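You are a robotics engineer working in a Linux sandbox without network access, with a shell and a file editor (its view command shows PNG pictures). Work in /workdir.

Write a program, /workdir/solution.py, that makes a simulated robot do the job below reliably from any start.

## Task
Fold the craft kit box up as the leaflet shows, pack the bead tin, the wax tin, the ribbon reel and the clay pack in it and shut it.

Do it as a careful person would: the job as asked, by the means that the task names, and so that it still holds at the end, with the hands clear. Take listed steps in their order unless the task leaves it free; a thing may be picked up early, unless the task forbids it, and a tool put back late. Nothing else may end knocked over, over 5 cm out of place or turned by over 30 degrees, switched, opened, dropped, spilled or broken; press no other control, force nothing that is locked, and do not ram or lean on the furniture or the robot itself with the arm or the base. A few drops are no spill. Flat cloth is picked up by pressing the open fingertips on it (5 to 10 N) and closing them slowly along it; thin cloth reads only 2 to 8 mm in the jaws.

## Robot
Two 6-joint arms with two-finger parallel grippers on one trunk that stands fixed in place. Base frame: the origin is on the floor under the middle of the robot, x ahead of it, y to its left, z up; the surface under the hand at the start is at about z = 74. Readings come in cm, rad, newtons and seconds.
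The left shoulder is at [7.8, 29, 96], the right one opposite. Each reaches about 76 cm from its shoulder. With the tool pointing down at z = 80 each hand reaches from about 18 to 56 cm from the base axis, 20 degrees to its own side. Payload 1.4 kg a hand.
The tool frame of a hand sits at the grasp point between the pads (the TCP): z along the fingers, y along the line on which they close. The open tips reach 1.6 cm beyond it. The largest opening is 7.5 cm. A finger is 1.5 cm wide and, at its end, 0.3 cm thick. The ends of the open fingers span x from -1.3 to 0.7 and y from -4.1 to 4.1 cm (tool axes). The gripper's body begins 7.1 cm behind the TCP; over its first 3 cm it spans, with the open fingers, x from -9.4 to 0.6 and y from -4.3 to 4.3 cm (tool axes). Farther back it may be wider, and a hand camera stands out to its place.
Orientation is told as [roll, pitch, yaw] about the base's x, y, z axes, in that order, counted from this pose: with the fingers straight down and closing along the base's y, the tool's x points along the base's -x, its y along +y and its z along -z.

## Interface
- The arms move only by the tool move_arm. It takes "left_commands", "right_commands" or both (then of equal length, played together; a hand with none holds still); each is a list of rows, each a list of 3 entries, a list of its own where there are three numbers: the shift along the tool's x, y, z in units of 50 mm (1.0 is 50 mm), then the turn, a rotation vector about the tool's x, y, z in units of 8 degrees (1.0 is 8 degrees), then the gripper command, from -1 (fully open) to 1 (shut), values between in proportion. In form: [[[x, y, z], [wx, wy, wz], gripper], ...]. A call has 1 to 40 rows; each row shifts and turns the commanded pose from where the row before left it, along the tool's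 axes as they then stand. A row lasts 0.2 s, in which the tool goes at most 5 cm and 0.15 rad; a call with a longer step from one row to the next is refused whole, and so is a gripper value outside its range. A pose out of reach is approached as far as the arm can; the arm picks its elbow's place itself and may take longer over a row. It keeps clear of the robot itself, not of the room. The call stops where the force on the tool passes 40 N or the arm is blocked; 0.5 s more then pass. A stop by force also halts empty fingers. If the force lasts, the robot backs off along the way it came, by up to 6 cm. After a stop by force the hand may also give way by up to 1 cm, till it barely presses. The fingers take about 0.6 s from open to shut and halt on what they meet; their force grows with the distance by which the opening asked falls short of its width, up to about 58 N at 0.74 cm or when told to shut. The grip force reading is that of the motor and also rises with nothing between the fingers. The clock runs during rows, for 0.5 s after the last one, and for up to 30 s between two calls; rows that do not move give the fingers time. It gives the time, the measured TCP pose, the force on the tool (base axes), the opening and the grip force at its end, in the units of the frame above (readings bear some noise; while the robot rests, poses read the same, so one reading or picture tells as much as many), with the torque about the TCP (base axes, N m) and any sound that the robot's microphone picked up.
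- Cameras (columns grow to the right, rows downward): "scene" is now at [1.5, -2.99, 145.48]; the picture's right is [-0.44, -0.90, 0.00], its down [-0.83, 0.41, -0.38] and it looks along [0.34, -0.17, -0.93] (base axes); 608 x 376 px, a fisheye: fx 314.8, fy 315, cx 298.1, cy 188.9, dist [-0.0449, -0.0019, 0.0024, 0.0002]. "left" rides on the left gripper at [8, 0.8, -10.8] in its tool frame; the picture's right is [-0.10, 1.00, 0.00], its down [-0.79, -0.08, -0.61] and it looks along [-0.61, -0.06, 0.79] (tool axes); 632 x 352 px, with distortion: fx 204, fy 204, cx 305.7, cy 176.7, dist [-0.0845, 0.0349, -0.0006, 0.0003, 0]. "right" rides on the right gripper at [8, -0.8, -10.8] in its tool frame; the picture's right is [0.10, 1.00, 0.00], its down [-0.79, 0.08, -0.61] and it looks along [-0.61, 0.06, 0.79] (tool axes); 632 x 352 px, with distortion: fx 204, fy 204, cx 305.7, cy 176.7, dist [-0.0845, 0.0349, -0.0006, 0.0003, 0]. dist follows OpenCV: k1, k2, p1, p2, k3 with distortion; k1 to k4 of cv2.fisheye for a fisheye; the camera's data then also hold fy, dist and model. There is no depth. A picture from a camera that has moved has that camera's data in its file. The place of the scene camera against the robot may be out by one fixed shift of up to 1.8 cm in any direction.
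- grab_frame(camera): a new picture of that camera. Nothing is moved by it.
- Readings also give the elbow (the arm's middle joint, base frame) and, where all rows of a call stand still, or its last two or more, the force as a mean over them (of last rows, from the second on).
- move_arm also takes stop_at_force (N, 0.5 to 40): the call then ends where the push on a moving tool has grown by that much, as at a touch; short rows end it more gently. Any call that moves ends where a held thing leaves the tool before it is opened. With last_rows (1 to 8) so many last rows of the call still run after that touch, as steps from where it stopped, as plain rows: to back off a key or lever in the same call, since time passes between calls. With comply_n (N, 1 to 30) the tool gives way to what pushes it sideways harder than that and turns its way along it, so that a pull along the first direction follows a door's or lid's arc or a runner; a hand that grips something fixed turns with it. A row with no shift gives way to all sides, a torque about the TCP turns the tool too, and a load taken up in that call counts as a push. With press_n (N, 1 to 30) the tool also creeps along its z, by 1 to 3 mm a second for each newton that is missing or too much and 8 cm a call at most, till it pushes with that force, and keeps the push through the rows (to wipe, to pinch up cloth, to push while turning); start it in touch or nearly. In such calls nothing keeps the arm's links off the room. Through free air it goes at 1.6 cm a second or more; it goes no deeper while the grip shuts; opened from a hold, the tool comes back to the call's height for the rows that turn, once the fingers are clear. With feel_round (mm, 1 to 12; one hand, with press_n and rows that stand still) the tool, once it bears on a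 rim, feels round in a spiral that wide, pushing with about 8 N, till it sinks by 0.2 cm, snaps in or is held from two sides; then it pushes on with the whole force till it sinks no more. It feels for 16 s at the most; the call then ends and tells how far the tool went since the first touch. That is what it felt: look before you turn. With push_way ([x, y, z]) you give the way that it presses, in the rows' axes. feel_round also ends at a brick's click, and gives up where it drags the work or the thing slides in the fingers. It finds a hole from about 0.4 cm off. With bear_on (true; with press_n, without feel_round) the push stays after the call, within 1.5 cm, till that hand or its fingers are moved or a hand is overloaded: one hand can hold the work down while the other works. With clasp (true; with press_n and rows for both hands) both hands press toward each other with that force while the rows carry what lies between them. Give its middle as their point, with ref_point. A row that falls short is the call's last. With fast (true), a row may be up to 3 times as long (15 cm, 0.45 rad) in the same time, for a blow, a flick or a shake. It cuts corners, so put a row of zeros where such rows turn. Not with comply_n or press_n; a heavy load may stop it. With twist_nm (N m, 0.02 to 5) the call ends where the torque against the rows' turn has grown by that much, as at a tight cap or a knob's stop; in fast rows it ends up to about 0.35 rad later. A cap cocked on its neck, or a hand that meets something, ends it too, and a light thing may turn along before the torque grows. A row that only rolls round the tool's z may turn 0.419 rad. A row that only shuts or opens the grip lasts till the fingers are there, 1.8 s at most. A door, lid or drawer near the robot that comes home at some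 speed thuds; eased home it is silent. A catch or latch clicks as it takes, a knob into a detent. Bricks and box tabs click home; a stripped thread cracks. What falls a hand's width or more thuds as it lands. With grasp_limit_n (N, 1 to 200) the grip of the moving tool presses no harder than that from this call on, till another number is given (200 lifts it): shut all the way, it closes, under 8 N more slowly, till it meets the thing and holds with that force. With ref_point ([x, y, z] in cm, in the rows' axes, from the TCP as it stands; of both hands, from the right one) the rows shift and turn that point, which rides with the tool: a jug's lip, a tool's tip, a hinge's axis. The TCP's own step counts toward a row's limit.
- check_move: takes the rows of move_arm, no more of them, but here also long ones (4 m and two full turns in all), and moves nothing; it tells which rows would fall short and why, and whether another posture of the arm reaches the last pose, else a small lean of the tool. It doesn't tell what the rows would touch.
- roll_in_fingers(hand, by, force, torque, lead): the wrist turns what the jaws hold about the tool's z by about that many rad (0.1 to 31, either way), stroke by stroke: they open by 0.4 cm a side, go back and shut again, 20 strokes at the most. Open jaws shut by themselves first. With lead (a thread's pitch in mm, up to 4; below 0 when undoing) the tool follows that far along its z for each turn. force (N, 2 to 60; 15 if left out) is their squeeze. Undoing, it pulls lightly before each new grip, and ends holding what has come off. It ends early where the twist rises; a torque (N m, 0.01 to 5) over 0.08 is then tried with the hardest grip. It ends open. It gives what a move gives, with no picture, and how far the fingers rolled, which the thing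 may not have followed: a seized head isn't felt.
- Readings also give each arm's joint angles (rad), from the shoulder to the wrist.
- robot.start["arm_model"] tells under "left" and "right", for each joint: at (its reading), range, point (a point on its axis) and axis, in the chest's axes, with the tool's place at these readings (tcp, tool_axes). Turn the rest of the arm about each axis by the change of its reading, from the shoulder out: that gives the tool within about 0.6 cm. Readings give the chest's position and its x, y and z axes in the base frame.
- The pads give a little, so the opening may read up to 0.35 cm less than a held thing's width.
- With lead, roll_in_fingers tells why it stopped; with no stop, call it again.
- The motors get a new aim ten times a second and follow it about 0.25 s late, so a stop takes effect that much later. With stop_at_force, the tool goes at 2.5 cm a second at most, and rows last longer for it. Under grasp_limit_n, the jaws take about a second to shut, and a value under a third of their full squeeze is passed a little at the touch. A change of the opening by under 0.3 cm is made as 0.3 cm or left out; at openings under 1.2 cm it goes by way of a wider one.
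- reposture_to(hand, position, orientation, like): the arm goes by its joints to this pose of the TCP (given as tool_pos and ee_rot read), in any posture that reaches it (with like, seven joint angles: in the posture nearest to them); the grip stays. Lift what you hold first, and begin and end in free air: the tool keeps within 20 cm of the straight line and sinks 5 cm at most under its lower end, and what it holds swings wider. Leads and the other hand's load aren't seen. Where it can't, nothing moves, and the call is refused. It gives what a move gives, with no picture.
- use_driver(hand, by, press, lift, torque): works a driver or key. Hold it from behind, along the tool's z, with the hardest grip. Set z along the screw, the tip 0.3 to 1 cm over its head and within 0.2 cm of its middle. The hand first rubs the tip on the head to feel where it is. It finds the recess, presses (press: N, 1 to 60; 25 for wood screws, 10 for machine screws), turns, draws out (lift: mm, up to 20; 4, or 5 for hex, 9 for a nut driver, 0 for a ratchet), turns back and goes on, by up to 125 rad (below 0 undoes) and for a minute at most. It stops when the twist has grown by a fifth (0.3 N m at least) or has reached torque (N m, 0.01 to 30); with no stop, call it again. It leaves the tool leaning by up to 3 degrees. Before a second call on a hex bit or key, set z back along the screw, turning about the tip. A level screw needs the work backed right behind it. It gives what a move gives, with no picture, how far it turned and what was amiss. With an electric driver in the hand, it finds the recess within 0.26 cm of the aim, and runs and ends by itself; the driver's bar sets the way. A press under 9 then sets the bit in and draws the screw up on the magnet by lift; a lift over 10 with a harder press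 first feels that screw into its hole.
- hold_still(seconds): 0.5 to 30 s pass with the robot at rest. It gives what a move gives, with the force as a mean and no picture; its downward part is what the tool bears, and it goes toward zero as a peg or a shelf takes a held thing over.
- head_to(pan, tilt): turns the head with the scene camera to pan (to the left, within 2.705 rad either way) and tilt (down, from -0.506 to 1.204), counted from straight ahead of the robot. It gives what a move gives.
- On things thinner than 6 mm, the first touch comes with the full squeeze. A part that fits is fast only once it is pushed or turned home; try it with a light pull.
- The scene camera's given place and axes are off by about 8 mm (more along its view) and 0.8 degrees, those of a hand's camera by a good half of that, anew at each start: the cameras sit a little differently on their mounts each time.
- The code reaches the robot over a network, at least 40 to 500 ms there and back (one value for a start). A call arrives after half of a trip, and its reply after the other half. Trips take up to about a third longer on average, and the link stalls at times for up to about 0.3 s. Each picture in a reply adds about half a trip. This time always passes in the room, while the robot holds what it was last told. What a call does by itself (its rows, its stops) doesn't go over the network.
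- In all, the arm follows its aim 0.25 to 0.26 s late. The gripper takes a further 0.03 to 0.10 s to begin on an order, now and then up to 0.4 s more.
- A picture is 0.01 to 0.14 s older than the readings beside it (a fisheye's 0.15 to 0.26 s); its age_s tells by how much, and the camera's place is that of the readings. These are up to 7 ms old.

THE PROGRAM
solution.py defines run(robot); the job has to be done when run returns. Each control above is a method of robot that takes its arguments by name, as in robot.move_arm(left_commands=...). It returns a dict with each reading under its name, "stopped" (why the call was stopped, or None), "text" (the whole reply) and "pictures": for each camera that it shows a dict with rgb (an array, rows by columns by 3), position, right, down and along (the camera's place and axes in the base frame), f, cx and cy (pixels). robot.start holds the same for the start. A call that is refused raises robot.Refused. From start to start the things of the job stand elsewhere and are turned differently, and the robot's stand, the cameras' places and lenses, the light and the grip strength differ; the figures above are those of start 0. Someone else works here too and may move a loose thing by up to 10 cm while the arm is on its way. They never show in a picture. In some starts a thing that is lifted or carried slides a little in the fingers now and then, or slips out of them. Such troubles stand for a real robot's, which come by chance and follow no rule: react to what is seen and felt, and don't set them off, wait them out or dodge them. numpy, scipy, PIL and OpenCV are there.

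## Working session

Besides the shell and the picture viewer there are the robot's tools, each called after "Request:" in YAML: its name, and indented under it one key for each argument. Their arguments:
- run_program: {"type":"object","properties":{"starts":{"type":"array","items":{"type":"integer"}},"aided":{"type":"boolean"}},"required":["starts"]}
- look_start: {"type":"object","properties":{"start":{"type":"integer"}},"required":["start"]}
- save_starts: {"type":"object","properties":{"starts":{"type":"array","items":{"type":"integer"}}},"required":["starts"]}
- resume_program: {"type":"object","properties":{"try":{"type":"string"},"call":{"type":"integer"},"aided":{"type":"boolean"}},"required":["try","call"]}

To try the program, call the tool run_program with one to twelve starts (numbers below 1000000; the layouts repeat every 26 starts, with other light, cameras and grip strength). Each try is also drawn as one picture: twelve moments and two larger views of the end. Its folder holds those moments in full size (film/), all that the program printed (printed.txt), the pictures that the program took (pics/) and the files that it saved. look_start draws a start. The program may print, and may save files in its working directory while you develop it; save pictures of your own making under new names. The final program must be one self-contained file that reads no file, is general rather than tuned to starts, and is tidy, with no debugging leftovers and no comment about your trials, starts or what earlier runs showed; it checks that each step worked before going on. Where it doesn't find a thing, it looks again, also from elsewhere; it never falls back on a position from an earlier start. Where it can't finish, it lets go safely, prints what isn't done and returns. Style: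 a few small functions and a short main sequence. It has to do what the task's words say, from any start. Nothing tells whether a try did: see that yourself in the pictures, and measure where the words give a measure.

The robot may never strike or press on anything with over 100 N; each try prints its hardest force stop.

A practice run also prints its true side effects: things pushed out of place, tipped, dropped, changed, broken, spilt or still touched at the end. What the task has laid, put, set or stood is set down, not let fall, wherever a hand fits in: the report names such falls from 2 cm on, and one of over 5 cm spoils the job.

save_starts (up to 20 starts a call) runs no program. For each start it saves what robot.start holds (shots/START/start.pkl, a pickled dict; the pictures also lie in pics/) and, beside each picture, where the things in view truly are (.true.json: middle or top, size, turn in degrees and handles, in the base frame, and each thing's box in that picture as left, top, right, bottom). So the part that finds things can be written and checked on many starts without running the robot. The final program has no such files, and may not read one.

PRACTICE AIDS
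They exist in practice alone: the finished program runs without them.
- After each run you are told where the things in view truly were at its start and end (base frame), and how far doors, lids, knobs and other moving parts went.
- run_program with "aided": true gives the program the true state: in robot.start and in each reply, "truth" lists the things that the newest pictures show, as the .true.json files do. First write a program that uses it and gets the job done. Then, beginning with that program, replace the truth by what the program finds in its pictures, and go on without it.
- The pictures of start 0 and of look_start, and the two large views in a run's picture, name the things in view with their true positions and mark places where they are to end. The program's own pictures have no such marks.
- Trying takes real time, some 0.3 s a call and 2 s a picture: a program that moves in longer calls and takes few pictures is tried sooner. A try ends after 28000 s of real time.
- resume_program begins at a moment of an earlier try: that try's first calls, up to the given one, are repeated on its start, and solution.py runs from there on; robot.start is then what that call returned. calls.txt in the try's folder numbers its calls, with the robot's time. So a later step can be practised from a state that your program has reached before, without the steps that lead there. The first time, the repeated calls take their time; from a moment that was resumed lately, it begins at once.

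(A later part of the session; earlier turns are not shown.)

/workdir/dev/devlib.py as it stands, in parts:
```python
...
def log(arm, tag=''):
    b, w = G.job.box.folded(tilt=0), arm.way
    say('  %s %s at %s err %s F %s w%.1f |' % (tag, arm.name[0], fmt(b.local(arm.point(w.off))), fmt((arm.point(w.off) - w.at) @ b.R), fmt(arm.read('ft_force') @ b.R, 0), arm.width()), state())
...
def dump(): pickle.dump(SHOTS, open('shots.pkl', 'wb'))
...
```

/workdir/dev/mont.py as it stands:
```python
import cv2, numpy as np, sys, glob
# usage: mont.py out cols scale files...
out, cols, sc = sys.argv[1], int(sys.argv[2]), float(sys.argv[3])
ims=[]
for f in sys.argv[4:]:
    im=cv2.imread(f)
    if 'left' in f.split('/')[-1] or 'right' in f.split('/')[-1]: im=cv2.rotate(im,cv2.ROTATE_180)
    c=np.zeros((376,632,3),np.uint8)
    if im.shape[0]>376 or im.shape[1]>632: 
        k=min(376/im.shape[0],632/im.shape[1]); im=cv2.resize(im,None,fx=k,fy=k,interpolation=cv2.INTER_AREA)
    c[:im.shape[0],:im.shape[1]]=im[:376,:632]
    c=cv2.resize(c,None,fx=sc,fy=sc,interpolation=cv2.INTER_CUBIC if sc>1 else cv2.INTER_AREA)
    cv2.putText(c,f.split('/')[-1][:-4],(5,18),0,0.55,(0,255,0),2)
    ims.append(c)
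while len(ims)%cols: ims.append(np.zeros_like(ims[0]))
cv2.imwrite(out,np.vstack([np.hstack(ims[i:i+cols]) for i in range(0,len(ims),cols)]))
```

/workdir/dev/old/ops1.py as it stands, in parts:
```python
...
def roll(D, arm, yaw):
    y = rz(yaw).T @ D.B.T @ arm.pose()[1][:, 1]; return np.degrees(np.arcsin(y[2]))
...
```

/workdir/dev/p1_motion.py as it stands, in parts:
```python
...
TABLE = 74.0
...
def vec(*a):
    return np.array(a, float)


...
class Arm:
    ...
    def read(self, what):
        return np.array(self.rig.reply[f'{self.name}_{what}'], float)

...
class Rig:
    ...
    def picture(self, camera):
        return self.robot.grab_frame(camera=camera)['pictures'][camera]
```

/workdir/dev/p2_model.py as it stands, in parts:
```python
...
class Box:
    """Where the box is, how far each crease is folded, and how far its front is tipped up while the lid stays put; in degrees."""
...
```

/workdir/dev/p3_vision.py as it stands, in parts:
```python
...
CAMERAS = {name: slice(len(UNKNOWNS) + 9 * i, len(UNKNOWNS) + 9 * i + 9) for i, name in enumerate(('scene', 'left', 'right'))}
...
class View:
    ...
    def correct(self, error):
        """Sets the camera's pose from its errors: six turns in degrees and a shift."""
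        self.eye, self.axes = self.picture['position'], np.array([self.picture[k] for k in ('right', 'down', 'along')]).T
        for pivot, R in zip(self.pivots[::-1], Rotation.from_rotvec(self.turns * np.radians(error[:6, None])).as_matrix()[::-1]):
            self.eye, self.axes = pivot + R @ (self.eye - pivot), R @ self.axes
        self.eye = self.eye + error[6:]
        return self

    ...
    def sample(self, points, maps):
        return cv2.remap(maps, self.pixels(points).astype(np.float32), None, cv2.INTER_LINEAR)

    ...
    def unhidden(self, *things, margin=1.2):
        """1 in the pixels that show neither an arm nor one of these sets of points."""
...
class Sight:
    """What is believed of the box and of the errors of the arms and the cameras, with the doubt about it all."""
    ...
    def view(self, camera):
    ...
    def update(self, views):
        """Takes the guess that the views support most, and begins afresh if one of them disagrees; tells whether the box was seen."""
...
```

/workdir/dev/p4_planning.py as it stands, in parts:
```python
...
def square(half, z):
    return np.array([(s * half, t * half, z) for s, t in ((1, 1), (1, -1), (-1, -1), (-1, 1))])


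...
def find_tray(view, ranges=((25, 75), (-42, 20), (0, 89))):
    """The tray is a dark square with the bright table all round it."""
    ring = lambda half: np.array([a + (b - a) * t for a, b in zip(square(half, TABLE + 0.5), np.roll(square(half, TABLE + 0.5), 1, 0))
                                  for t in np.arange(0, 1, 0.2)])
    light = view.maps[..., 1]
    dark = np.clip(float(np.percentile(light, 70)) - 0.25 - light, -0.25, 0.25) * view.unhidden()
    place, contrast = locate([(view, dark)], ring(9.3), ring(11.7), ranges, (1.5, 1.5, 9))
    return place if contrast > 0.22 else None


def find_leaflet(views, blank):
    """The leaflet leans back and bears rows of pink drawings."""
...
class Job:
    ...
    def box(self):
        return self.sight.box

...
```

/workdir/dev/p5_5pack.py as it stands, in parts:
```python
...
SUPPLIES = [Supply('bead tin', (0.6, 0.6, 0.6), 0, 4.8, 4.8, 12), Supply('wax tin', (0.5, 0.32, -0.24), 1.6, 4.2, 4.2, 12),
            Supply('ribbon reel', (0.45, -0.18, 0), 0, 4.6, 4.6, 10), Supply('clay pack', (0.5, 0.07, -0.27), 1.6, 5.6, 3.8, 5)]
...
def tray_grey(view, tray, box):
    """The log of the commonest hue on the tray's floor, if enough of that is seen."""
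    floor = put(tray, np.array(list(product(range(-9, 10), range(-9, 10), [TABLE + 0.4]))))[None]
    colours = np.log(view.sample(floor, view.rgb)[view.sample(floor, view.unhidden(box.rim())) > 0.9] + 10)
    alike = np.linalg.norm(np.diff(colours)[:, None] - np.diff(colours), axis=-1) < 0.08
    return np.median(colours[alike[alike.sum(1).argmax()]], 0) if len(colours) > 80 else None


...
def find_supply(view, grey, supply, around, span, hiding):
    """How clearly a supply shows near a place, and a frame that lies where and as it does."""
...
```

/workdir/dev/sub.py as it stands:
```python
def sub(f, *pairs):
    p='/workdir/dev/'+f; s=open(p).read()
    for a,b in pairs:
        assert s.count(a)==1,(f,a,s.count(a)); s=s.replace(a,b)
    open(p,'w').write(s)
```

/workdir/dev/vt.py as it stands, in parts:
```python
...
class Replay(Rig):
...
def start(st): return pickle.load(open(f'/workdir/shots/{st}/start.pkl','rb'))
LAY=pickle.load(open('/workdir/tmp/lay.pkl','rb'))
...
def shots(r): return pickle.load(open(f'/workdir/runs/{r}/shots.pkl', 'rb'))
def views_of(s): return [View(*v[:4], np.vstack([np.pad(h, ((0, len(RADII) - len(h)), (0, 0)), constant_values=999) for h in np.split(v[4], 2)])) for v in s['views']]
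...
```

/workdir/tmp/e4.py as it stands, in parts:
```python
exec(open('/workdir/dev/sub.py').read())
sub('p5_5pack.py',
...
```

```bash
cd /workdir && cat > tmp/s1.py <<'E'
exec(open('/workdir/dev/vt.py').read())
_l = locate
def locate(*a, **k):
    r = _l(*a, **k); print('    locate', np.round(r[0], 1), round(float(r[1]), 3)); return r
for run in ('066_start47', '065_start47'):
    S = shots(run); print(run)
    allv = []
    for s in S[:3 if '066' in run else 1]:
        vs = views_of(s)
        for v in vs: v.correct(s['errors'][CAMERAS[v.camera]])
        print(s['ok'], np.round(s['box'][:3], 1), np.round(s['errors'][CAMERAS['scene']], 2), np.round(s['errors'][CAMERAS['left']], 1))
        print('  tray'); find_tray(vs[0])
        print('  leaflet'); find_leaflet(vs, Box(*s['box']))
E
python3 tmp/s1.py; diff <(sed -n '/def find_tray/,/^class Room/p' dev/bak065/p4_planning.py) <(sed -n '/def find_tray/,/^class Room/p' dev/p4_planning.py); cmp runs/065_start47/pics/003_scene.png runs/066_start47/pics/003_scene.png; python3 dev/mont.py tmp/a.png 2 1 runs/06[56]_start47/pics/003_scene.png runs/06[56]_start47/pics/002_left.png
```

```text
066_start47
True [42.4 21.1 38.5] [-0.4  0.3 -0.1 -0.   0.  -0.  -0.2 -0.5 -0.5] [-0.6  1.   0.5  0.9  0.7  2.2  0.1  0.1 -0. ]
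  tray
    locate [58.8 -3.8 42.8] 0.217
  leaflet
    locate [ 34.1  54.2 -27.5] 0.97
True [41.7 20.9 38.6] [-0.4  0.5 -0.  -0.   0.  -0.  -0.7 -0.6 -0.5] [-0.7  0.4  0.5  2.4  0.8  2.   0.2  0.3  0.1]
  tray
    locate [57.2 -4.9 43.3] 0.22
  leaflet
    locate [ 33.1  55.  -19.1] 0.741
True [41.3 21.1 38.9] [-0.4  0.5  0.2 -0.   0.   0.  -0.9 -0.6 -0.5] [-0.7  0.1  0.5  3.1  0.5  2.2  0.3  0.2  0.1]
  tray
    locate [57.2 -4.3 43.9] 0.214
  leaflet
    locate [ 33.1  55.2 -24.7] 1.084
065_start47
True [42.5 21.  38.5] [-0.4  0.3 -0.1 -0.   0.  -0.  -0.2 -0.5 -0.6] [-0.6  1.1  0.4  0.9  0.6  2.3  0.1  0.1 -0. ]
  tray
    locate [58.1 -4.5 43.3] 0.22
  leaflet
    locate [ 33.8  56.  -23.8] 0.973
runs/065_start47/pics/003_scene.png runs/066_start47/pics/003_scene.png differ: byte 48, line 3
```

View /workdir/tmp/a.png

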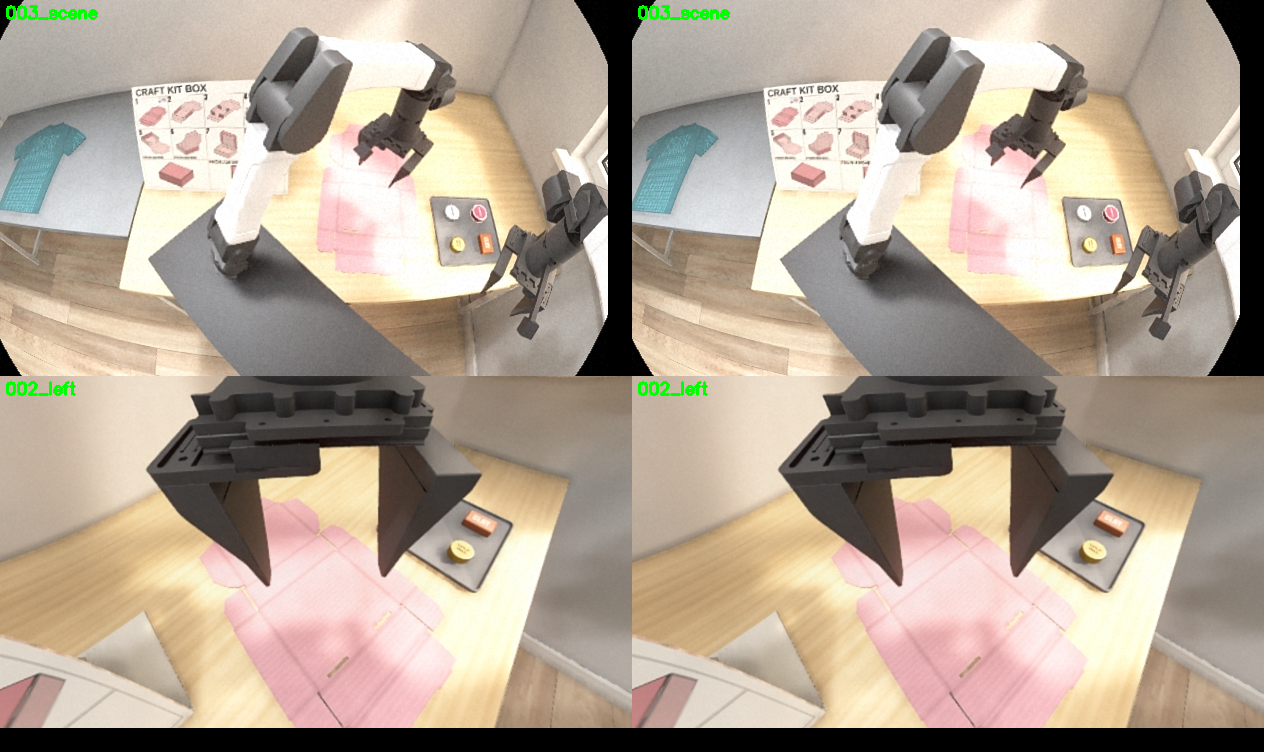

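```bash
cd /workdir && cat > tmp/s2.py <<'E'
exec(open('/workdir/dev/vt.py').read())
import os
D = []
seen = set()
for d in sorted(glob.glob('/workdir/runs/06[0-6]_start*') + glob.glob('/workdir/runs/05[0-9]_start*')):
    try: S = pickle.load(open(d + '/shots.pkl', 'rb'))
    except Exception as e: continue
    st = int(d.split('start')[1])
    s = S[0] if S else None
    if not s or 'views' not in s or s['pre'][0][:3] != (0, 0, 0): continue
    if st in seen and st != 47: continue
    seen.add(st)
    for s in S[:3 if st == 47 and '066' in d else 1]:
        D.append(dict(st=st, views=s['views'], errors=s['errors'], box=s['box'], tray=s['T'].get('supplies tray')))
pickle.dump(D, open('/workdir/tmp/first.pkl', 'wb')); print(len(D), sorted(seen))
print(LAY[0] if isinstance(LAY, (list, dict)) else type(LAY))
E
python3 tmp/s2.py | cut -c1-1500
```

```text
22 [26, 27, 29, 30, 33, 35, 37, 39, 40, 41, 42, 43, 44, 46, 47, 48, 49, 50, 51]
{'craft kit box': {'name': 'craft kit box', 'centre': [37.7, 16.8, 74.1], 'size': [17.3, 15.3, 0.3], 'yaw': -98.0, 'tilt': 0, 'foot_top_z': [74.0, 74.3], 'box': [262, 79, 371, 167]}, 'bead tin': {'name': 'bead tin', 'centre': [58.1, -12.1, 75.3], 'size': [4.8, 4.8, 1.8], 'yaw': 171.0, 'tilt': 0, 'foot_top_z': [74.4, 76.2]}, 'craft kit box inside': {'name': 'craft kit box inside', 'top': [37.9, 16.8, 74.3], 'size': [14.6, 11.6], 'yaw': -98.0}, 'wax tin': {'name': 'wax tin', 'centre': [48.6, -10.6, 75.3], 'size': [4.2, 4.2, 1.8], 'yaw': 171.0, 'tilt': 0, 'foot_top_z': [74.4, 76.2], 'box': [174, 177, 197, 197]}, 'ribbon reel': {'name': 'ribbon reel', 'centre': [56.5, -21.6, 75.3], 'size': [5.0, 5.0, 1.8], 'yaw': 171.0, 'tilt': 0, 'foot_top_z': [74.4, 76.2], 'box': [142, 205, 168, 225]}, 'clay pack': {'name': 'clay pack', 'centre': [47.0, -20.1,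 75.3], 'size': [5.6, 3.8, 1.8], 'yaw': 171.0, 'tilt': 0, 'foot_top_z': [74.4, 76.2], 'box': [125, 170, 156, 196]}, 'craft kit box front wall': {'name': 'craft kit box front wall', 'centre': [27.7, 18.3, 74.1], 'moves': 'turns', 'axis': [0.14, 0.99, 0.0], 'pivot': [30.1, 17.9, 74.1], 'now': -0.0, 'shut_open': [90.0, 0.0], 'box': [260, 42, 380, 88]}, 'craft kit box wall top': {'name': 'craft kit box wall top', 'centre': [25.0, 18.6, 74.1], 'moves': 'turns', 'axis': [0.14, 0.99, 0.0], 'pivot': [25.4, 18.6, 74.1], 'now': -0.0, 'shut_open': [90.0, 0.0], 'box': [264, 38, 378, 55]}, 'craft kit box right front ear': {'name': 'craft kit box right 
```

```bash
cd /workdir && cat > tmp/s3.py <<'E'
exec(open('/workdir/dev/vt.py').read())
D = pickle.load(open('/workdir/tmp/first.pkl', 'rb'))
ring = lambda half: np.array([a + (b - a) * t for a, b in zip(square(half, TABLE + 0.5), np.roll(square(half, TABLE + 0.5), 1, 0)) for t in np.arange(0, 1, 0.2)])
R = ((25, 75), (-42, 20), (0, 89))
def old(v):
    light = v.maps[..., 1]; return np.clip(float(np.percentile(light, 70)) - 0.25 - light, -0.25, 0.25) * v.unhidden()
def soft(v):
    light = v.maps[..., 1]; return np.clip(float(np.percentile(light, 70)) - 0.15 - light, -0.25, 0.25) * v.unhidden()
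def red(v):
    light = np.log(cv2.GaussianBlur(v.rgb[..., 0], (0, 0), 0.7) + 25); return np.clip(float(np.percentile(light, 70)) - 0.2 - light, -0.25, 0.25) * v.unhidden()
def local(v):
    light = np.log(cv2.GaussianBlur(v.rgb[..., 0], (0, 0), 0.7) + 25)
    top = cv2.morphologyEx(light, cv2.MORPH_CLOSE, np.ones((111, 111)))
    return (np.clip(top - light, 0, 0.5) - 0.25) * v.unhidden()
for d in D:
    v = views_of(d)[0].correct(d['errors'][CAMERAS['scene']]); t = LAY[d['st'] % 26]['supplies tray']['centre']
    out = []
    for f in (old, soft, red, local):
        m = f(v).astype(np.float32)
        p, c = locate([(v, m)], ring(9.3), ring(11.7), R, (1.5, 1.5, 9))
        p2, c2 = locate([(v, m)], ring(9.3), ring(11.7), R, (1.5, 1.5, 9), lambda q: np.hypot(q[:, 0] - t[0], q[:, 1] - t[1]) > 9)
        out.append('%.2f/%.2f e%.1f' % (c, c2, np.hypot(p[0] - t[0], p[1] - t[1])))
    print(d['st'], ' | '.join(out))
E
python3 tmp/s3.py
```

```text
26 0.36/0.14 e0.6 | 0.32/0.13 e0.6 | 0.40/0.17 e0.4 | 0.45/0.20 e0.5
27 0.34/0.17 e0.3 | 0.31/0.16 e0.3 | 0.42/0.24 e0.8 | 0.38/0.22 e0.7
29 0.36/0.19 e2.1 | 0.31/0.17 e1.3 | 0.44/0.24 e1.6 | 0.43/0.24 e1.6
33 0.30/0.14 e0.6 | 0.22/0.15 e0.7 | 0.31/0.16 e0.9 | 0.41/0.21 e1.4
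35 0.30/0.15 e3.1 | 0.28/0.14 e2.9 | 0.40/0.19 e2.5 | 0.42/0.20 e2.5
39 0.31/0.13 e1.2 | 0.24/0.13 e1.1 | 0.32/0.13 e0.7 | 0.41/0.17 e0.7
40 0.33/0.17 e1.1 | 0.30/0.16 e0.8 | 0.40/0.18 e0.3 | 0.38/0.18 e0.7
41 0.32/0.17 e0.2 | 0.28/0.17 e0.6 | 0.40/0.17 e0.3 | 0.38/0.19 e0.3
42 0.35/0.13 e0.8 | 0.32/0.15 e0.5 | 0.40/0.17 e0.4 | 0.46/0.19 e0.4
47 0.22/0.18 e0.8 | 0.27/0.18 e0.7 | 0.30/0.18 e0.8 | 0.30/0.18 e0.8
48 0.32/0.16 e0.7 | 0.28/0.15 e0.7 | 0.37/0.20 e0.6 | 0.40/0.22 e0.6
50 0.27/0.13 e1.6 | 0.25/0.15 e1.6 | 0.35/0.16 e1.2 | 0.36/0.19 e1.0
30 0.33/0.14 e2.2 | 0.32/0.14 e1.4 | 0.43/0.23 e1.1 | 0.44/0.22 e1.5
37 0.32/0.18 e0.7 | 0.27/0.16 e0.7 | 0.39/0.22 e1.8 | 0.42/0.22 e1.5
43 0.27/0.12 e0.4 | 0.22/0.10 e0.6 | 0.30/0.14 e0.5 | 0.33/0.16 e0.7
44 0.33/0.13 e1.3 | 0.32/0.15 e1.4 | 0.42/0.21 e0.7 | 0.43/0.21 e0.1
46 0.23/0.16 e0.6 | 0.14/0.14 e0.8 | 0.25/0.16 e0.5 | 0.33/0.18 e0.8
47 0.22/0.18 e1.6 | 0.26/0.18 e0.7 | 0.29/0.17 e0.7 | 0.29/0.17 e0.7
47 0.22/0.19 e0.6 | 0.28/0.19 e0.5 | 0.29/0.18 e0.2 | 0.31/0.18 e0.3
47 0.21/0.18 e0.1 | 0.26/0.18 e0.2 | 0.29/0.17 e0.2 | 0.29/0.18 e0.2
49 0.30/0.14 e0.8 | 0.30/0.14 e0.7 | 0.40/0.16 e0.7 | 0.43/0.19 e0.8
51 0.30/0.15 e2.2 | 0.24/0.13 e2.0 | 0.37/0.21 e2.1 | 0.40/0.24 e1.8
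```

```bash
cd /workdir && python3 - <<'E'
s = open('tmp/s3.py').read()
s = s.replace("for d in D:", '''def mk(wr, wb, cap, size=111):
    def f(v):
        L = np.log(cv2.GaussianBlur(v.rgb, (0, 0), 0.7) + 25); light = (wr * L[..., 0] - wb * L[..., 2]).astype(np.float32)
        top = cv2.morphologyEx(light, cv2.MORPH_CLOSE, np.ones((size, size)))
        return (np.clip((top - light) / cap, 0, 1) - 0.5) * v.unhidden()
    return f
def mk2(wr, wb, cap):
    def f(v):
        L = np.log(cv2.GaussianBlur(v.rgb, (0, 0), 0.7) + 25); light = (wr * L[..., 0] - wb * L[..., 2]).astype(np.float32)
        return light / -cap
    return f
for d in D:''').replace("(old, soft, red, local)", "(mk(1, 0, 0.5), mk(1.5, 0.5, 0.5), mk(1.5, 0.5, 0.6, 91), mk(2, 1, 0.7))")
open('tmp/s4.py', 'w').write(s)
E
python3 tmp/s4.py
```

```text
26 0.91/0.39 e0.5 | 0.89/0.39 e0.2 | 0.91/0.40 e0.2 | 0.93/0.40 e0.2
27 0.76/0.45 e0.7 | 0.81/0.49 e1.0 | 0.87/0.52 e1.0 | 0.91/0.52 e1.2
29 0.86/0.48 e1.6 | 0.91/0.50 e1.5 | 0.92/0.50 e1.2 | 0.93/0.51 e1.4
33 0.83/0.43 e1.4 | 0.83/0.44 e1.3 | 0.87/0.45 e1.3 | 0.89/0.45 e1.4
35 0.84/0.39 e2.5 | 0.85/0.39 e2.6 | 0.88/0.41 e2.6 | 0.89/0.42 e2.6
39 0.81/0.34 e0.7 | 0.81/0.34 e0.6 | 0.85/0.36 e0.7 | 0.85/0.37 e0.7
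40 0.76/0.37 e0.7 | 0.87/0.38 e0.6 | 0.89/0.35 e0.6 | 0.94/0.37 e0.5
41 0.76/0.37 e0.3 | 0.74/0.38 e0.1 | 0.79/0.35 e0.2 | 0.85/0.35 e0.1
42 0.91/0.39 e0.4 | 0.91/0.39 e0.4 | 0.93/0.40 e0.4 | 0.92/0.39 e0.4
47 0.59/0.36 e0.8 | 0.64/0.34 e1.3 | 0.57/0.30 e0.8 | 0.54/0.33 e1.3
48 0.80/0.44 e0.6 | 0.80/0.44 e0.8 | 0.82/0.45 e0.8 | 0.84/0.44 e0.8
50 0.73/0.38 e1.0 | 0.83/0.39 e0.8 | 0.94/0.41 e0.5 | 0.93/0.41 e0.8
30 0.87/0.45 e1.5 | 0.89/0.46 e1.3 | 0.92/0.48 e1.1 | 0.92/0.48 e1.3
37 0.84/0.44 e1.5 | 0.88/0.47 e1.6 | 0.92/0.50 e1.5 | 0.93/0.51 e1.6
43 0.66/0.33 e0.7 | 0.70/0.36 e0.8 | 0.72/0.36 e0.8 | 0.73/0.37 e0.8
44 0.87/0.42 e0.1 | 0.88/0.42 e0.2 | 0.91/0.43 e0.2 | 0.92/0.42 e0.3
46 0.65/0.35 e0.8 | 0.62/0.38 e0.8 | 0.75/0.35 e0.8 | 0.64/0.33 e0.8
47 0.58/0.35 e0.7 | 0.65/0.34 e1.2 | 0.57/0.30 e1.2 | 0.56/0.34 e1.2
47 0.62/0.37 e0.3 | 0.67/0.34 e0.3 | 0.60/0.29 e0.3 | 0.58/0.31 e0.3
47 0.57/0.36 e0.2 | 0.62/0.33 e0.3 | 0.56/0.29 e0.3 | 0.54/0.34 e0.3
49 0.87/0.39 e0.8 | 0.90/0.40 e1.0 | 0.92/0.43 e1.0 | 0.93/0.43 e1.0
51 0.81/0.48 e1.8 | 0.83/0.48 e2.0 | 0.90/0.51 e2.0 | 0.90/0.50 e2.1
```

```bash
cd /workdir && python3 - <<'E'
s = open('tmp/s3.py').read()
s = s.replace("for d in D:", '''def mk(wr, wb, cap, pc, lo=0.0):
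    def f(v):
        L = np.log(cv2.GaussianBlur(v.rgb, (0, 0), 0.7) + 25); light = (wr * L[..., 0] - wb * L[..., 2]).astype(np.float32)
        pts = np.dstack(np.meshgrid(*[np.linspace(a - 13, b + 13, 30) for a, b in R[:2]], TABLE)[:3])
        top = np.percentile(v.sample(pts, light), pc)
        return (np.clip((top - lo - light) / cap, 0, 1) - 0.5) * v.unhidden()
    return f
for d in D:''').replace("(old, soft, red, local)", "(mk(1.5, 0.5, 0.5, 75), mk(1.5, 0.5, 0.5, 85), mk(1.5, 0.5, 0.6, 85), mk(1.5, 0.5, 0.5, 85, 0.08))")
open('tmp/s4.py', 'w').write(s)
E
python3 tmp/s4.py
```

```text
26 0.82/0.35 e0.2 | 0.76/0.32 e0.2 | 0.80/0.34 e0.2 | 0.90/0.38 e0.1
27 0.87/0.52 e1.1 | 0.79/0.47 e0.9 | 0.82/0.49 e0.9 | 0.90/0.55 e1.2
29 0.89/0.50 e1.7 | 0.85/0.47 e1.5 | 0.88/0.49 e1.5 | 0.94/0.54 e1.6
33 0.76/0.40 e1.5 | 0.66/0.35 e1.0 | 0.72/0.38 e1.3 | 0.81/0.41 e1.5
35 0.85/0.41 e2.6 | 0.81/0.39 e2.6 | 0.84/0.40 e2.6 | 0.91/0.45 e2.6
39 0.68/0.29 e0.7 | 0.64/0.27 e0.7 | 0.69/0.30 e0.7 | 0.76/0.34 e0.7
40 0.85/0.36 e0.5 | 0.82/0.35 e0.6 | 0.83/0.36 e0.6 | 0.91/0.38 e0.6
41 0.87/0.37 e0.1 | 0.78/0.35 e0.1 | 0.82/0.34 e0.1 | 0.91/0.39 e0.2
42 0.92/0.40 e0.5 | 0.90/0.39 e0.4 | 0.91/0.40 e0.4 | 0.96/0.43 e0.6
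47 0.63/0.31 e0.8 | 0.65/0.32 e0.8 | 0.55/0.27 e0.8 | 0.55/0.30 e0.9
48 0.81/0.44 e0.7 | 0.79/0.42 e0.7 | 0.80/0.44 e0.8 | 0.88/0.47 e0.7
50 0.82/0.39 e0.5 | 0.77/0.40 e0.5 | 0.79/0.38 e0.5 | 0.84/0.39 e0.6
30 0.95/0.52 e1.1 | 0.91/0.50 e1.2 | 0.92/0.50 e1.2 | 0.98/0.54 e1.2
37 0.89/0.51 e2.0 | 0.81/0.45 e1.7 | 0.84/0.47 e1.7 | 0.91/0.52 e1.9
43 0.68/0.33 e0.7 | 0.66/0.32 e0.7 | 0.68/0.33 e0.8 | 0.73/0.36 e0.8
44 0.89/0.41 e0.3 | 0.80/0.37 e0.7 | 0.83/0.38 e0.7 | 0.91/0.42 e0.1
46 0.63/0.31 e0.6 | 0.37/0.27 e0.6 | 0.47/0.27 e0.5 | 0.52/0.29 e0.5
47 0.62/0.32 e1.2 | 0.65/0.33 e1.2 | 0.55/0.28 e1.2 | 0.54/0.31 e0.8
47 0.66/0.30 e0.3 | 0.68/0.32 e0.3 | 0.59/0.27 e0.2 | 0.59/0.29 e0.3
47 0.61/0.31 e0.3 | 0.63/0.31 e0.3 | 0.53/0.27 e0.3 | 0.53/0.30 e0.1
49 0.84/0.35 e1.1 | 0.80/0.33 e1.0 | 0.83/0.34 e1.0 | 0.91/0.38 e1.3
51 0.81/0.46 e2.0 | 0.76/0.43 e2.1 | 0.80/0.46 e2.1 | 0.87/0.50 e2.4
```

```bash
cd /workdir && python3 - <<'E'
exec(open('/workdir/dev/sub.py').read())
sub('p4_planning.py', ('''    """The tray is a dark square with the bright table all round it."""''', '''    """The tray is a grey square with the brighter and yellower table all round it."""'''),
('''    light = view.maps[..., 1]
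    dark = np.clip(float(np.percentile(light, 70)) - 0.25 - light, -0.25, 0.25) * view.unhidden()
    place, contrast = locate([(view, dark)], ring(9.3), ring(11.7), ranges, (1.5, 1.5, 9))
    return place if contrast > 0.22 else None
''', '''    light = np.log(cv2.GaussianBlur(view.rgb, (0, 0), 0.7) + 25) @ np.float32([3, 0, -1])
    size = int(31 * view.picture['f'] / np.linalg.norm(view.eye - vec(*np.mean(ranges, 1)[:2], TABLE))) | 1
    dark = np.minimum(cv2.morphologyEx(light, cv2.MORPH_BLACKHAT, np.ones((size, size))), 1) - 0.5
    place, contrast = locate([(view, dark * view.unhidden())], ring(9.3), ring(11.7), ranges, (1.5, 1.5, 9))
    return place if contrast > 0.45 else None
'''))
E
python3 tmp/s1.py | grep -A1 tray; sed -n 1,60p tmp/k5.py
```

```text
  tray
    locate [58.5 -3.9 42.8] 0.646
--
  tray
    locate [57.2 -4.6 43.3] 0.671
--
  tray
    locate [57.2 -4.  44.4] 0.625
--
  tray
    locate [58.6 -3.8 42.8] 0.638
exec(open('/workdir/tmp/k4.py').read().replace("if false and v.camera=='scene' and not inside and d['n']%3==0:","if false and not inside and (v.camera!='scene' or d['n']%3==0):").replace("Box(*d['tray'][:2],0),26,box,c)","*((Box(*d['tray'][:2],0),26) if v.camera=='scene' else (Box(c[0],c[1],0),11)),box,c)"))
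def find(view, grey, supply, around, span, box, but=None):
    points = grid(span + 4) + vec(around.x, around.y, TABLE + 2.2)
    seen = np.log(view.sample(points, cv2.GaussianBlur(view.rgb, (0, 0), 0.7)) + 10) - grey
    white = supply.name=='bead tin'
    tolerance = np.minimum(0.03 + seen.sum(-1) * 0.2, 0.3) if white else 0.33
    c=np.array(COL[supply.name])
    d=np.linalg.norm(np.diff(seen - c), axis=-1)
    e=seen-np.minimum(c+MORE,np.log(258)-grey)
    d=np.minimum(d, np.hypot(np.linalg.norm(np.diff(e),axis=-1),W*e.mean(-1)))
    like = np.clip(tolerance - d, 0, 0.22).astype(np.float32)
    for operation, size in ((cv2.MORPH_CLOSE, 9), (cv2.MORPH_TOPHAT, 37)):
        like = cv2.morphologyEx(like, operation, cv2.getStructuringElement(cv2.MORPH_ELLIPSE, (size, size)))
    hid=[box.world([box.on(panel, *corner) for corner in PANELS[panel][3]]) for panel in WALLS]*int(np.abs(box.local(around.origin)).max()>7)
    like *= view.sample(points, view.unhidden(*hid,margin=-0.3))
    yaws = range(0, 180 if supply.length > supply.width else 1, 10)
    slant = np.clip((around.origin - view.eye) / (view.eye[2] - TABLE - 1.3), -1.3, 1.3) * (1, 1, 0)
    scores = np.array([cv2.filter2D(like, -1, stencil(supply, yaw, slant)) for yaw in yaws]) * (np.linalg.norm(grid(span + 4), axis=-1) < span)
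    if but is not None: scores*=np.linalg.norm((points-but)[...,:2],axis=-1)>5
    turned, *cell = np.unravel_index(scores.argmax(), scores.shape)
    return scores.max(), Box(*points[tuple(cell)][:2], yaws[turned])
D=[d for d in D if d['run']!='064_start33']
COL={'bead tin':(0.6,0.6,0.6),'wax tin':(0.5,0.32,-0.24),'ribbon reel':(0.45,-0.18,0),'clay pack':(0.5,0.07,-0.27)}
for MORE,W in ((0.2,1),): print(MORE,W); evaluate(find)
```

Request:
save_starts:
  starts: [5000,5001,5002,5003,5004,5005,5006,5007,5008,5009,5010,5011,5012,5013,5014,5015,5016,5017,5018,5019]

```text
shots/5000: start.pkl, pics/000_scene.true.json, pics/000_right.true.json, pics/000_left.true.json
shots/5001: start.pkl, pics/000_scene.true.json, pics/000_right.true.json, pics/000_left.true.json
shots/5002: start.pkl, pics/000_scene.true.json, pics/000_right.true.json, pics/000_left.true.json
shots/5003: start.pkl, pics/000_scene.true.json, pics/000_right.true.json, pics/000_left.true.json
shots/5004: start.pkl, pics/000_scene.true.json, pics/000_right.true.json, pics/000_left.true.json
shots/5005: start.pkl, pics/000_scene.true.json, pics/000_right.true.json, pics/000_left.true.json
shots/5006: start.pkl, pics/000_scene.true.json, pics/000_right.true.json, pics/000_left.true.json
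shots/5007: start.pkl, pics/000_scene.true.json, pics/000_right.true.json, pics/000_left.true.json
shots/5008: start.pkl, pics/000_scene.true.json, pics/000_right.true.json, pics/000_left.true.json
shots/5009: start.pkl, pics/000_scene.true.json, pics/000_right.true.json, pics/000_left.true.json
shots/5010: start.pkl, pics/000_scene.true.json, pics/000_right.true.json, pics/000_left.true.json
shots/5011: start.pkl, pics/000_scene.true.json, pics/000_right.true.json, pics/000_left.true.json
shots/5012: start.pkl, pics/000_scene.true.json, pics/000_right.true.json, pics/000_left.true.json
shots/5013: start.pkl, pics/000_scene.true.json, pics/000_right.true.json, pics/000_left.true.json
shots/5014: start.pkl, pics/000_scene.true.json, pics/000_right.true.json, pics/000_left.true.json
shots/5015: start.pkl, pics/000_scene.true.json, pics/000_right.true.json, pics/000_left.true.json
shots/5016: start.pkl, pics/000_scene.true.json, pics/000_right.true.json, pics/000_left.true.json
shots/5017: start.pkl, pics/000_scene.true.json, pics/000_right.true.json, pics/000_left.true.json
shots/5018: start.pkl, pics/000_scene.true.json, pics/000_right.true.json, pics/000_left.true.json
shots/5019: start.pkl, pics/000_scene.true.json, pics/000_right.true.json, pics/000_left.true.json
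```

Request:
save_starts:
  starts: [5020,5021,5022,5023,5024,5025,5026,5027,5028,5029,5030,5031,5032,5033,5034,5035,5036,5037,5038,5039]

```text
shots/5020: start.pkl, pics/000_scene.true.json, pics/000_right.true.json, pics/000_left.true.json
shots/5021: start.pkl, pics/000_scene.true.json, pics/000_right.true.json, pics/000_left.true.json
shots/5022: start.pkl, pics/000_scene.true.json, pics/000_right.true.json, pics/000_left.true.json
shots/5023: start.pkl, pics/000_scene.true.json, pics/000_right.true.json, pics/000_left.true.json
shots/5024: start.pkl, pics/000_scene.true.json, pics/000_right.true.json, pics/000_left.true.json
shots/5025: start.pkl, pics/000_scene.true.json, pics/000_right.true.json, pics/000_left.true.json
shots/5026: start.pkl, pics/000_scene.true.json, pics/000_right.true.json, pics/000_left.true.json
shots/5027: start.pkl, pics/000_scene.true.json, pics/000_right.true.json, pics/000_left.true.json
shots/5028: start.pkl, pics/000_scene.true.json, pics/000_right.true.json, pics/000_left.true.json
shots/5029: start.pkl, pics/000_scene.true.json, pics/000_right.true.json, pics/000_left.true.json
shots/5030: start.pkl, pics/000_scene.true.json, pics/000_right.true.json, pics/000_left.true.json
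shots/5031: start.pkl, pics/000_scene.true.json, pics/000_right.true.json, pics/000_left.true.json
shots/5032: start.pkl, pics/000_scene.true.json, pics/000_right.true.json, pics/000_left.true.json
shots/5033: start.pkl, pics/000_scene.true.json, pics/000_right.true.json, pics/000_left.true.json
shots/5034: start.pkl, pics/000_scene.true.json, pics/000_right.true.json, pics/000_left.true.json
shots/5035: start.pkl, pics/000_scene.true.json, pics/000_right.true.json, pics/000_left.true.json
shots/5036: start.pkl, pics/000_scene.true.json, pics/000_right.true.json, pics/000_left.true.json
shots/5037: start.pkl, pics/000_scene.true.json, pics/000_right.true.json, pics/000_left.true.json
shots/5038: start.pkl, pics/000_scene.true.json, pics/000_right.true.json, pics/000_left.true.json
shots/5039: start.pkl, pics/000_scene.true.json, pics/000_right.true.json, pics/000_left.true.json
```

```bash
cd /workdir && python3 dev/mont.py tmp/a.png 8 0.4 shots/50*/pics/000_scene.png
```

```text
(no output)
```

View /workdir/tmp/a.png

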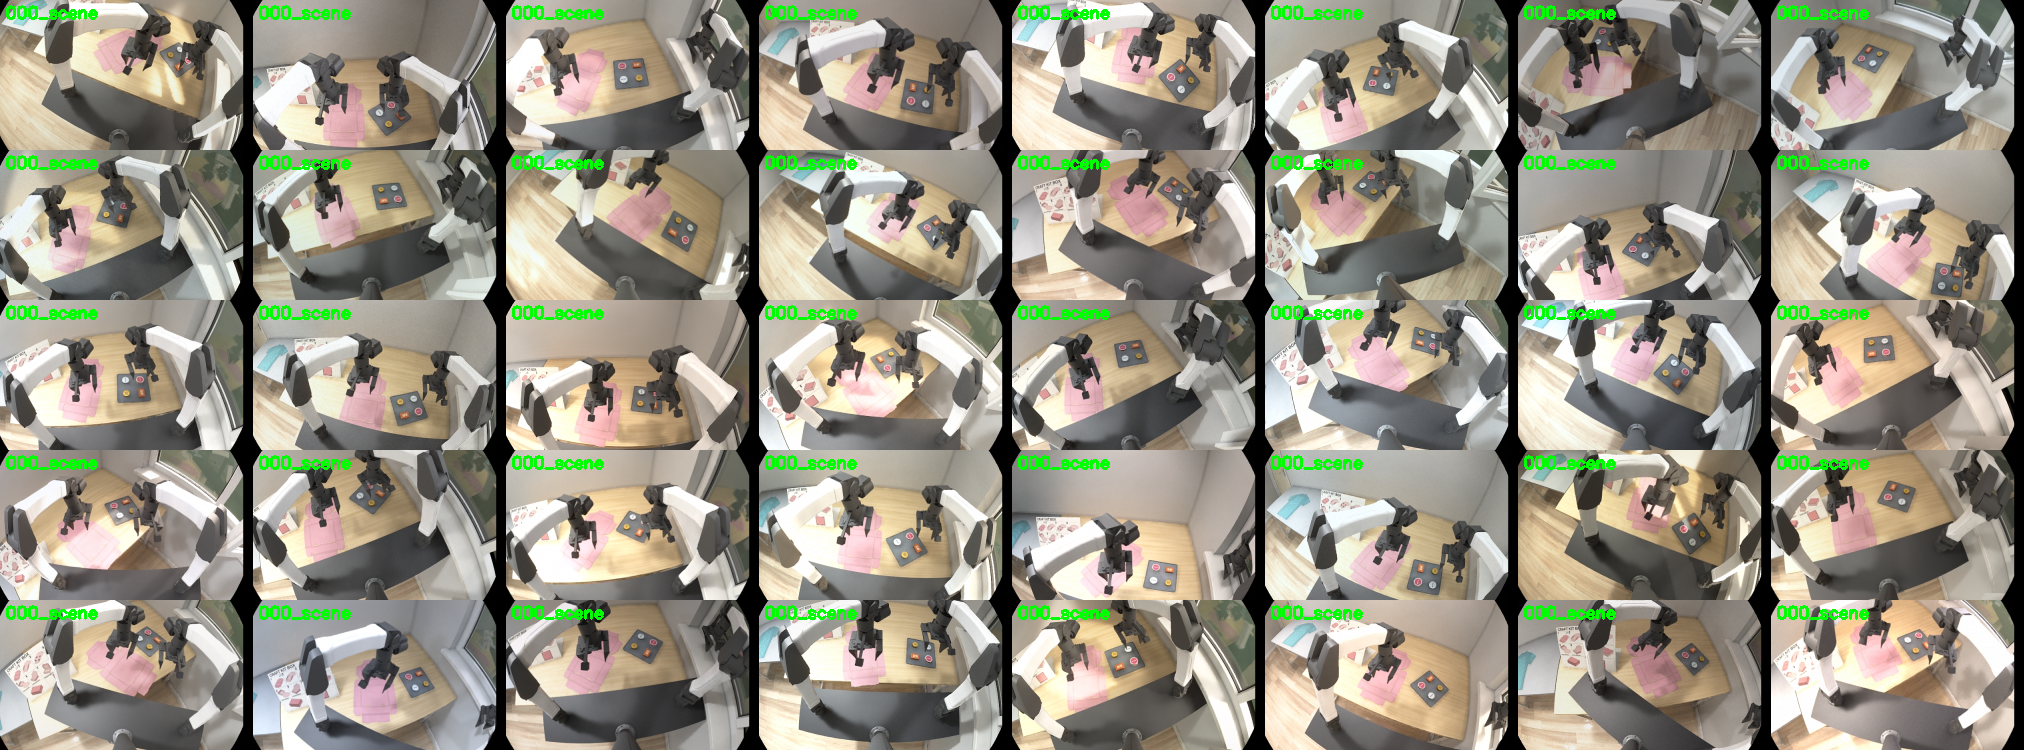

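```bash
cd /workdir && cat > tmp/s5.py <<'E'
exec(open('/workdir/dev/vt.py').read())
_l = locate; LAST = []
def locate(*a, **k):
    r = _l(*a, **k); LAST.append(r); return r
for st in range(5000, 5040):
    r = start(st); rig = Replay(r); sight = Sight(rig)
    tr = {}
    for c in ('scene', 'left', 'right'):
        j = json.load(open(f'/workdir/shots/{st}/pics/000_{c}.true.json'))
        for t in (j if isinstance(j, list) else j.get('things', j)): tr[t['name']] = t
    scene = sight.view('scene'); left = sight.view('left')
    ok = sight.update([scene, left]); b = tr['craft kit box']
    out = '%d box %s %.1f %.0f' % (st, ok, np.hypot(sight.box.x - b['centre'][0], sight.box.y - b['centre'][1]), (sight.box.yaw - b['yaw'] - 90 + 180) % 360 - 180)
    tray = find_tray(scene); p, c = LAST[-1]; t = tr.get('supplies tray')
    out += ' | tray %.2f e%.1f' % (c, np.hypot(p[0] - t['centre'][0], p[1] - t['centre'][1]) if t else -1)
    if tray is not None:
        grey = tray_grey(scene, tray, sight.box)
        if grey is not None:
            for s in SUPPLIES:
                sc, spot = find_supply(scene, grey, s, Box(*tray), 12, []); t = tr.get(s.name)
                hid = t and scene.sample(np.array([[t['centre']]]), scene.unhidden(margin=0.5))[0, 0] < 0.5
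                out += ' | %.2f e%.1f%s' % (sc, np.hypot(spot.x - t['centre'][0], spot.y - t['centre'][1]) if t else -1, 'h' if hid else '')
    print(out)
E
time python3 tmp/s5.py
```

```text
5000 box True 0.2 -1 | tray 0.52 e0.8 | 0.10 e0.8 | 0.19 e1.0 | 0.06 e1.6h | 0.17 e1.0h
5001 box True 0.8 0 | tray 0.42 e1.1
5002 box True 0.2 -2 | tray 0.80 e-1.0 | 0.15 e0.9 | 0.18 e0.7 | 0.13 e1.0 | 0.19 e0.9
5003 box True 0.3 -0 | tray 0.74 e0.7 | 0.18 e0.4 | 0.15 e0.4h | 0.13 e0.6 | 0.19 e0.6
5004 box True 1.1 0 | tray 0.67 e0.9 | 0.16 e1.5 | 0.19 e1.5 | 0.14 e1.3 | 0.19 e1.4
5005 box True 0.9 1 | tray 0.69 e0.5 | 0.16 e0.3 | 0.06 e0.4h | 0.13 e0.1 | 0.19 e0.2
5006 box True 0.0 1 | tray 0.34 e-1.0
5007 box True 0.9 -0 | tray 0.83 e-1.0 | 0.11 e0.8 | 0.18 e0.6 | 0.11 e1.0 | 0.19 e0.7
5008 box True 0.4 0 | tray 0.45 e0.8
5009 box True 0.7 0 | tray 0.90 e-1.0 | 0.18 e0.5 | 0.18 e0.5 | 0.13 e0.5 | 0.18 e0.3
5010 box True 0.2 0 | tray 0.82 e-1.0 | 0.18 e0.2 | 0.19 e0.3 | 0.13 e0.4 | 0.19 e0.5
5011 box True 0.4 -0 | tray 0.58 e1.5 | 0.02 e12.6h | 0.01 e10.2h | 0.12 e0.9 | 0.19 e0.8
5012 box True 0.7 0 | tray 0.49 e-1.0 | 0.15 e0.8 | 0.18 e0.5 | 0.12 e0.9 | 0.19 e0.6
5013 box True 1.6 1 | tray 0.51 e-1.0 | 0.15 e1.7 | 0.18 e2.0 | 0.13 e1.7 | 0.03 e8.0h
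5014 box True 0.5 -1 | tray 0.58 e0.6 | 0.16 e0.5 | 0.06 e0.3h | 0.13 e0.5 | 0.18 e0.7
5015 box True 1.6 -0 | tray 0.52 e2.0 | 0.17 e1.9 | 0.19 e1.9 | 0.14 e1.9 | 0.18 e1.7
5016 box True 0.6 -1 | tray 0.64 e0.2 | 0.12 e0.8 | 0.19 e0.7 | 0.13 e0.5 | 0.19 e0.6
5017 box True 2.7 -1 | tray 0.73 e2.6 | 0.17 e2.6 | 0.19 e2.7 | 0.14 e2.7 | 0.19 e2.6
5018 box True 0.7 -0 | tray 0.57 e-1.0 | 0.17 e0.7 | 0.19 e0.4 | 0.02 e2.5h | 0.09 e0.9h
5019 box True 0.5 0 | tray 0.61 e-1.0 | 0.02 e7.7h | 0.16 e0.5 | 0.18 e0.5 | 0.17 e0.6
5020 box True 1.2 -1 | tray 0.86 e-1.0 | 0.15 e0.9 | 0.18 e1.0 | 0.13 e0.9 | 0.19 e0.9
5021 box True 1.0 1 | tray 0.62 e-1.0 | 0.15 e1.6 | 0.19 e1.5 | 0.12 e1.4h | 0.18 e1.7
5022 box True 0.9 -0 | tray 0.56 e1.4 | 0.10 e1.0 | 0.18 e1.0 | 0.13 e1.2h | 0.19 e1.1
5023 box True 0.6 1 | tray 0.92 e-1.0 | 0.17 e0.6 | 0.19 e0.5 | 0.13 e0.8 | 0.18 e0.6
5024 box True 0.4 -0 | tray 0.62 e-1.0 | 0.04 e0.5 | 0.11 e0.5 | 0.12 e0.2 | 0.18 e0.1
5025 box True 0.7 -0 | tray 0.43 e0.5
5026 box True 0.6 -1 | tray 0.67 e1.0 | 0.16 e0.5 | 0.18 e0.4 | 0.00 e7.4h | 0.18 e0.5
5027 box True 0.3 -0 | tray 0.79 e0.4 | 0.15 e0.2 | 0.18 e0.3 | 0.14 e0.2 | 0.19 e0.3
5028 box True 0.1 -2 | tray 0.95 e1.2 | 0.16 e0.6 | 0.18 e0.6 | 0.16 e0.6 | 0.19 e0.7
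5029 box True 1.1 0 | tray 0.77 e1.4 | 0.19 e1.3 | 0.19 e1.2 | 0.14 e1.1 | 0.19 e1.1
5030 box True 0.9 1 | tray 0.58 e1.0 | 0.18 e1.1 | 0.19 e1.3 | 0.14 e1.2 | 0.18 e1.2
5031 box True 0.9 0 | tray 0.86 e-1.0 | 0.14 e1.5 | 0.19 e1.8 | 0.13 e1.7 | 0.19 e1.6
5032 box True 0.9 1 | tray 0.58 e-1.0 | 0.14 e1.0 | 0.17 e1.4 | 0.12 e0.7 | 0.17 e1.4
5033 box True 1.6 -0 | tray 0.73 e-1.0 | 0.12 e1.4 | 0.18 e1.3 | 0.12 e1.2 | 0.19 e1.3
5034 box True 0.9 -1 | tray 0.89 e-1.0 | 0.17 e0.9 | 0.18 e1.1 | 0.13 e0.8 | 0.19 e0.9
5035 box True 0.7 1 | tray 0.73 e0.4 | 0.11 e0.5 | 0.18 e0.2 | 0.14 e0.1 | 0.19 e0.5
5036 box True 0.3 0 | tray 0.66 e0.6 | 0.18 e0.3 | 0.19 e0.4 | 0.15 e0.4 | 0.19 e0.3
5037 box True 0.7 -1 | tray 0.86 e-1.0 | 0.16 e1.2 | 0.19 e1.0 | 0.14 e0.8 | 0.19 e1.1
5038 box True 0.8 -0 | tray 0.82 e-1.0 | 0.14 e0.7 | 0.19 e0.5 | 0.13 e0.9 | 0.19 e0.6
5039 box True 1.2 0 | tray 0.70 e-1.0 | 0.14 e1.3 | 0.17 e1.1 | 0.14 e1.4 | 0.13 e1.1h
real	0m29.965s
user	0m28.096s
sys	0m1.351s
```

```bash
cd /workdir && python3 dev/mont.py tmp/a.png 3 1 shots/5024/pics/000_{scene,left,right}.png shots/5019/pics/000_{scene,left,right}.png
```

```text
(no output)
```

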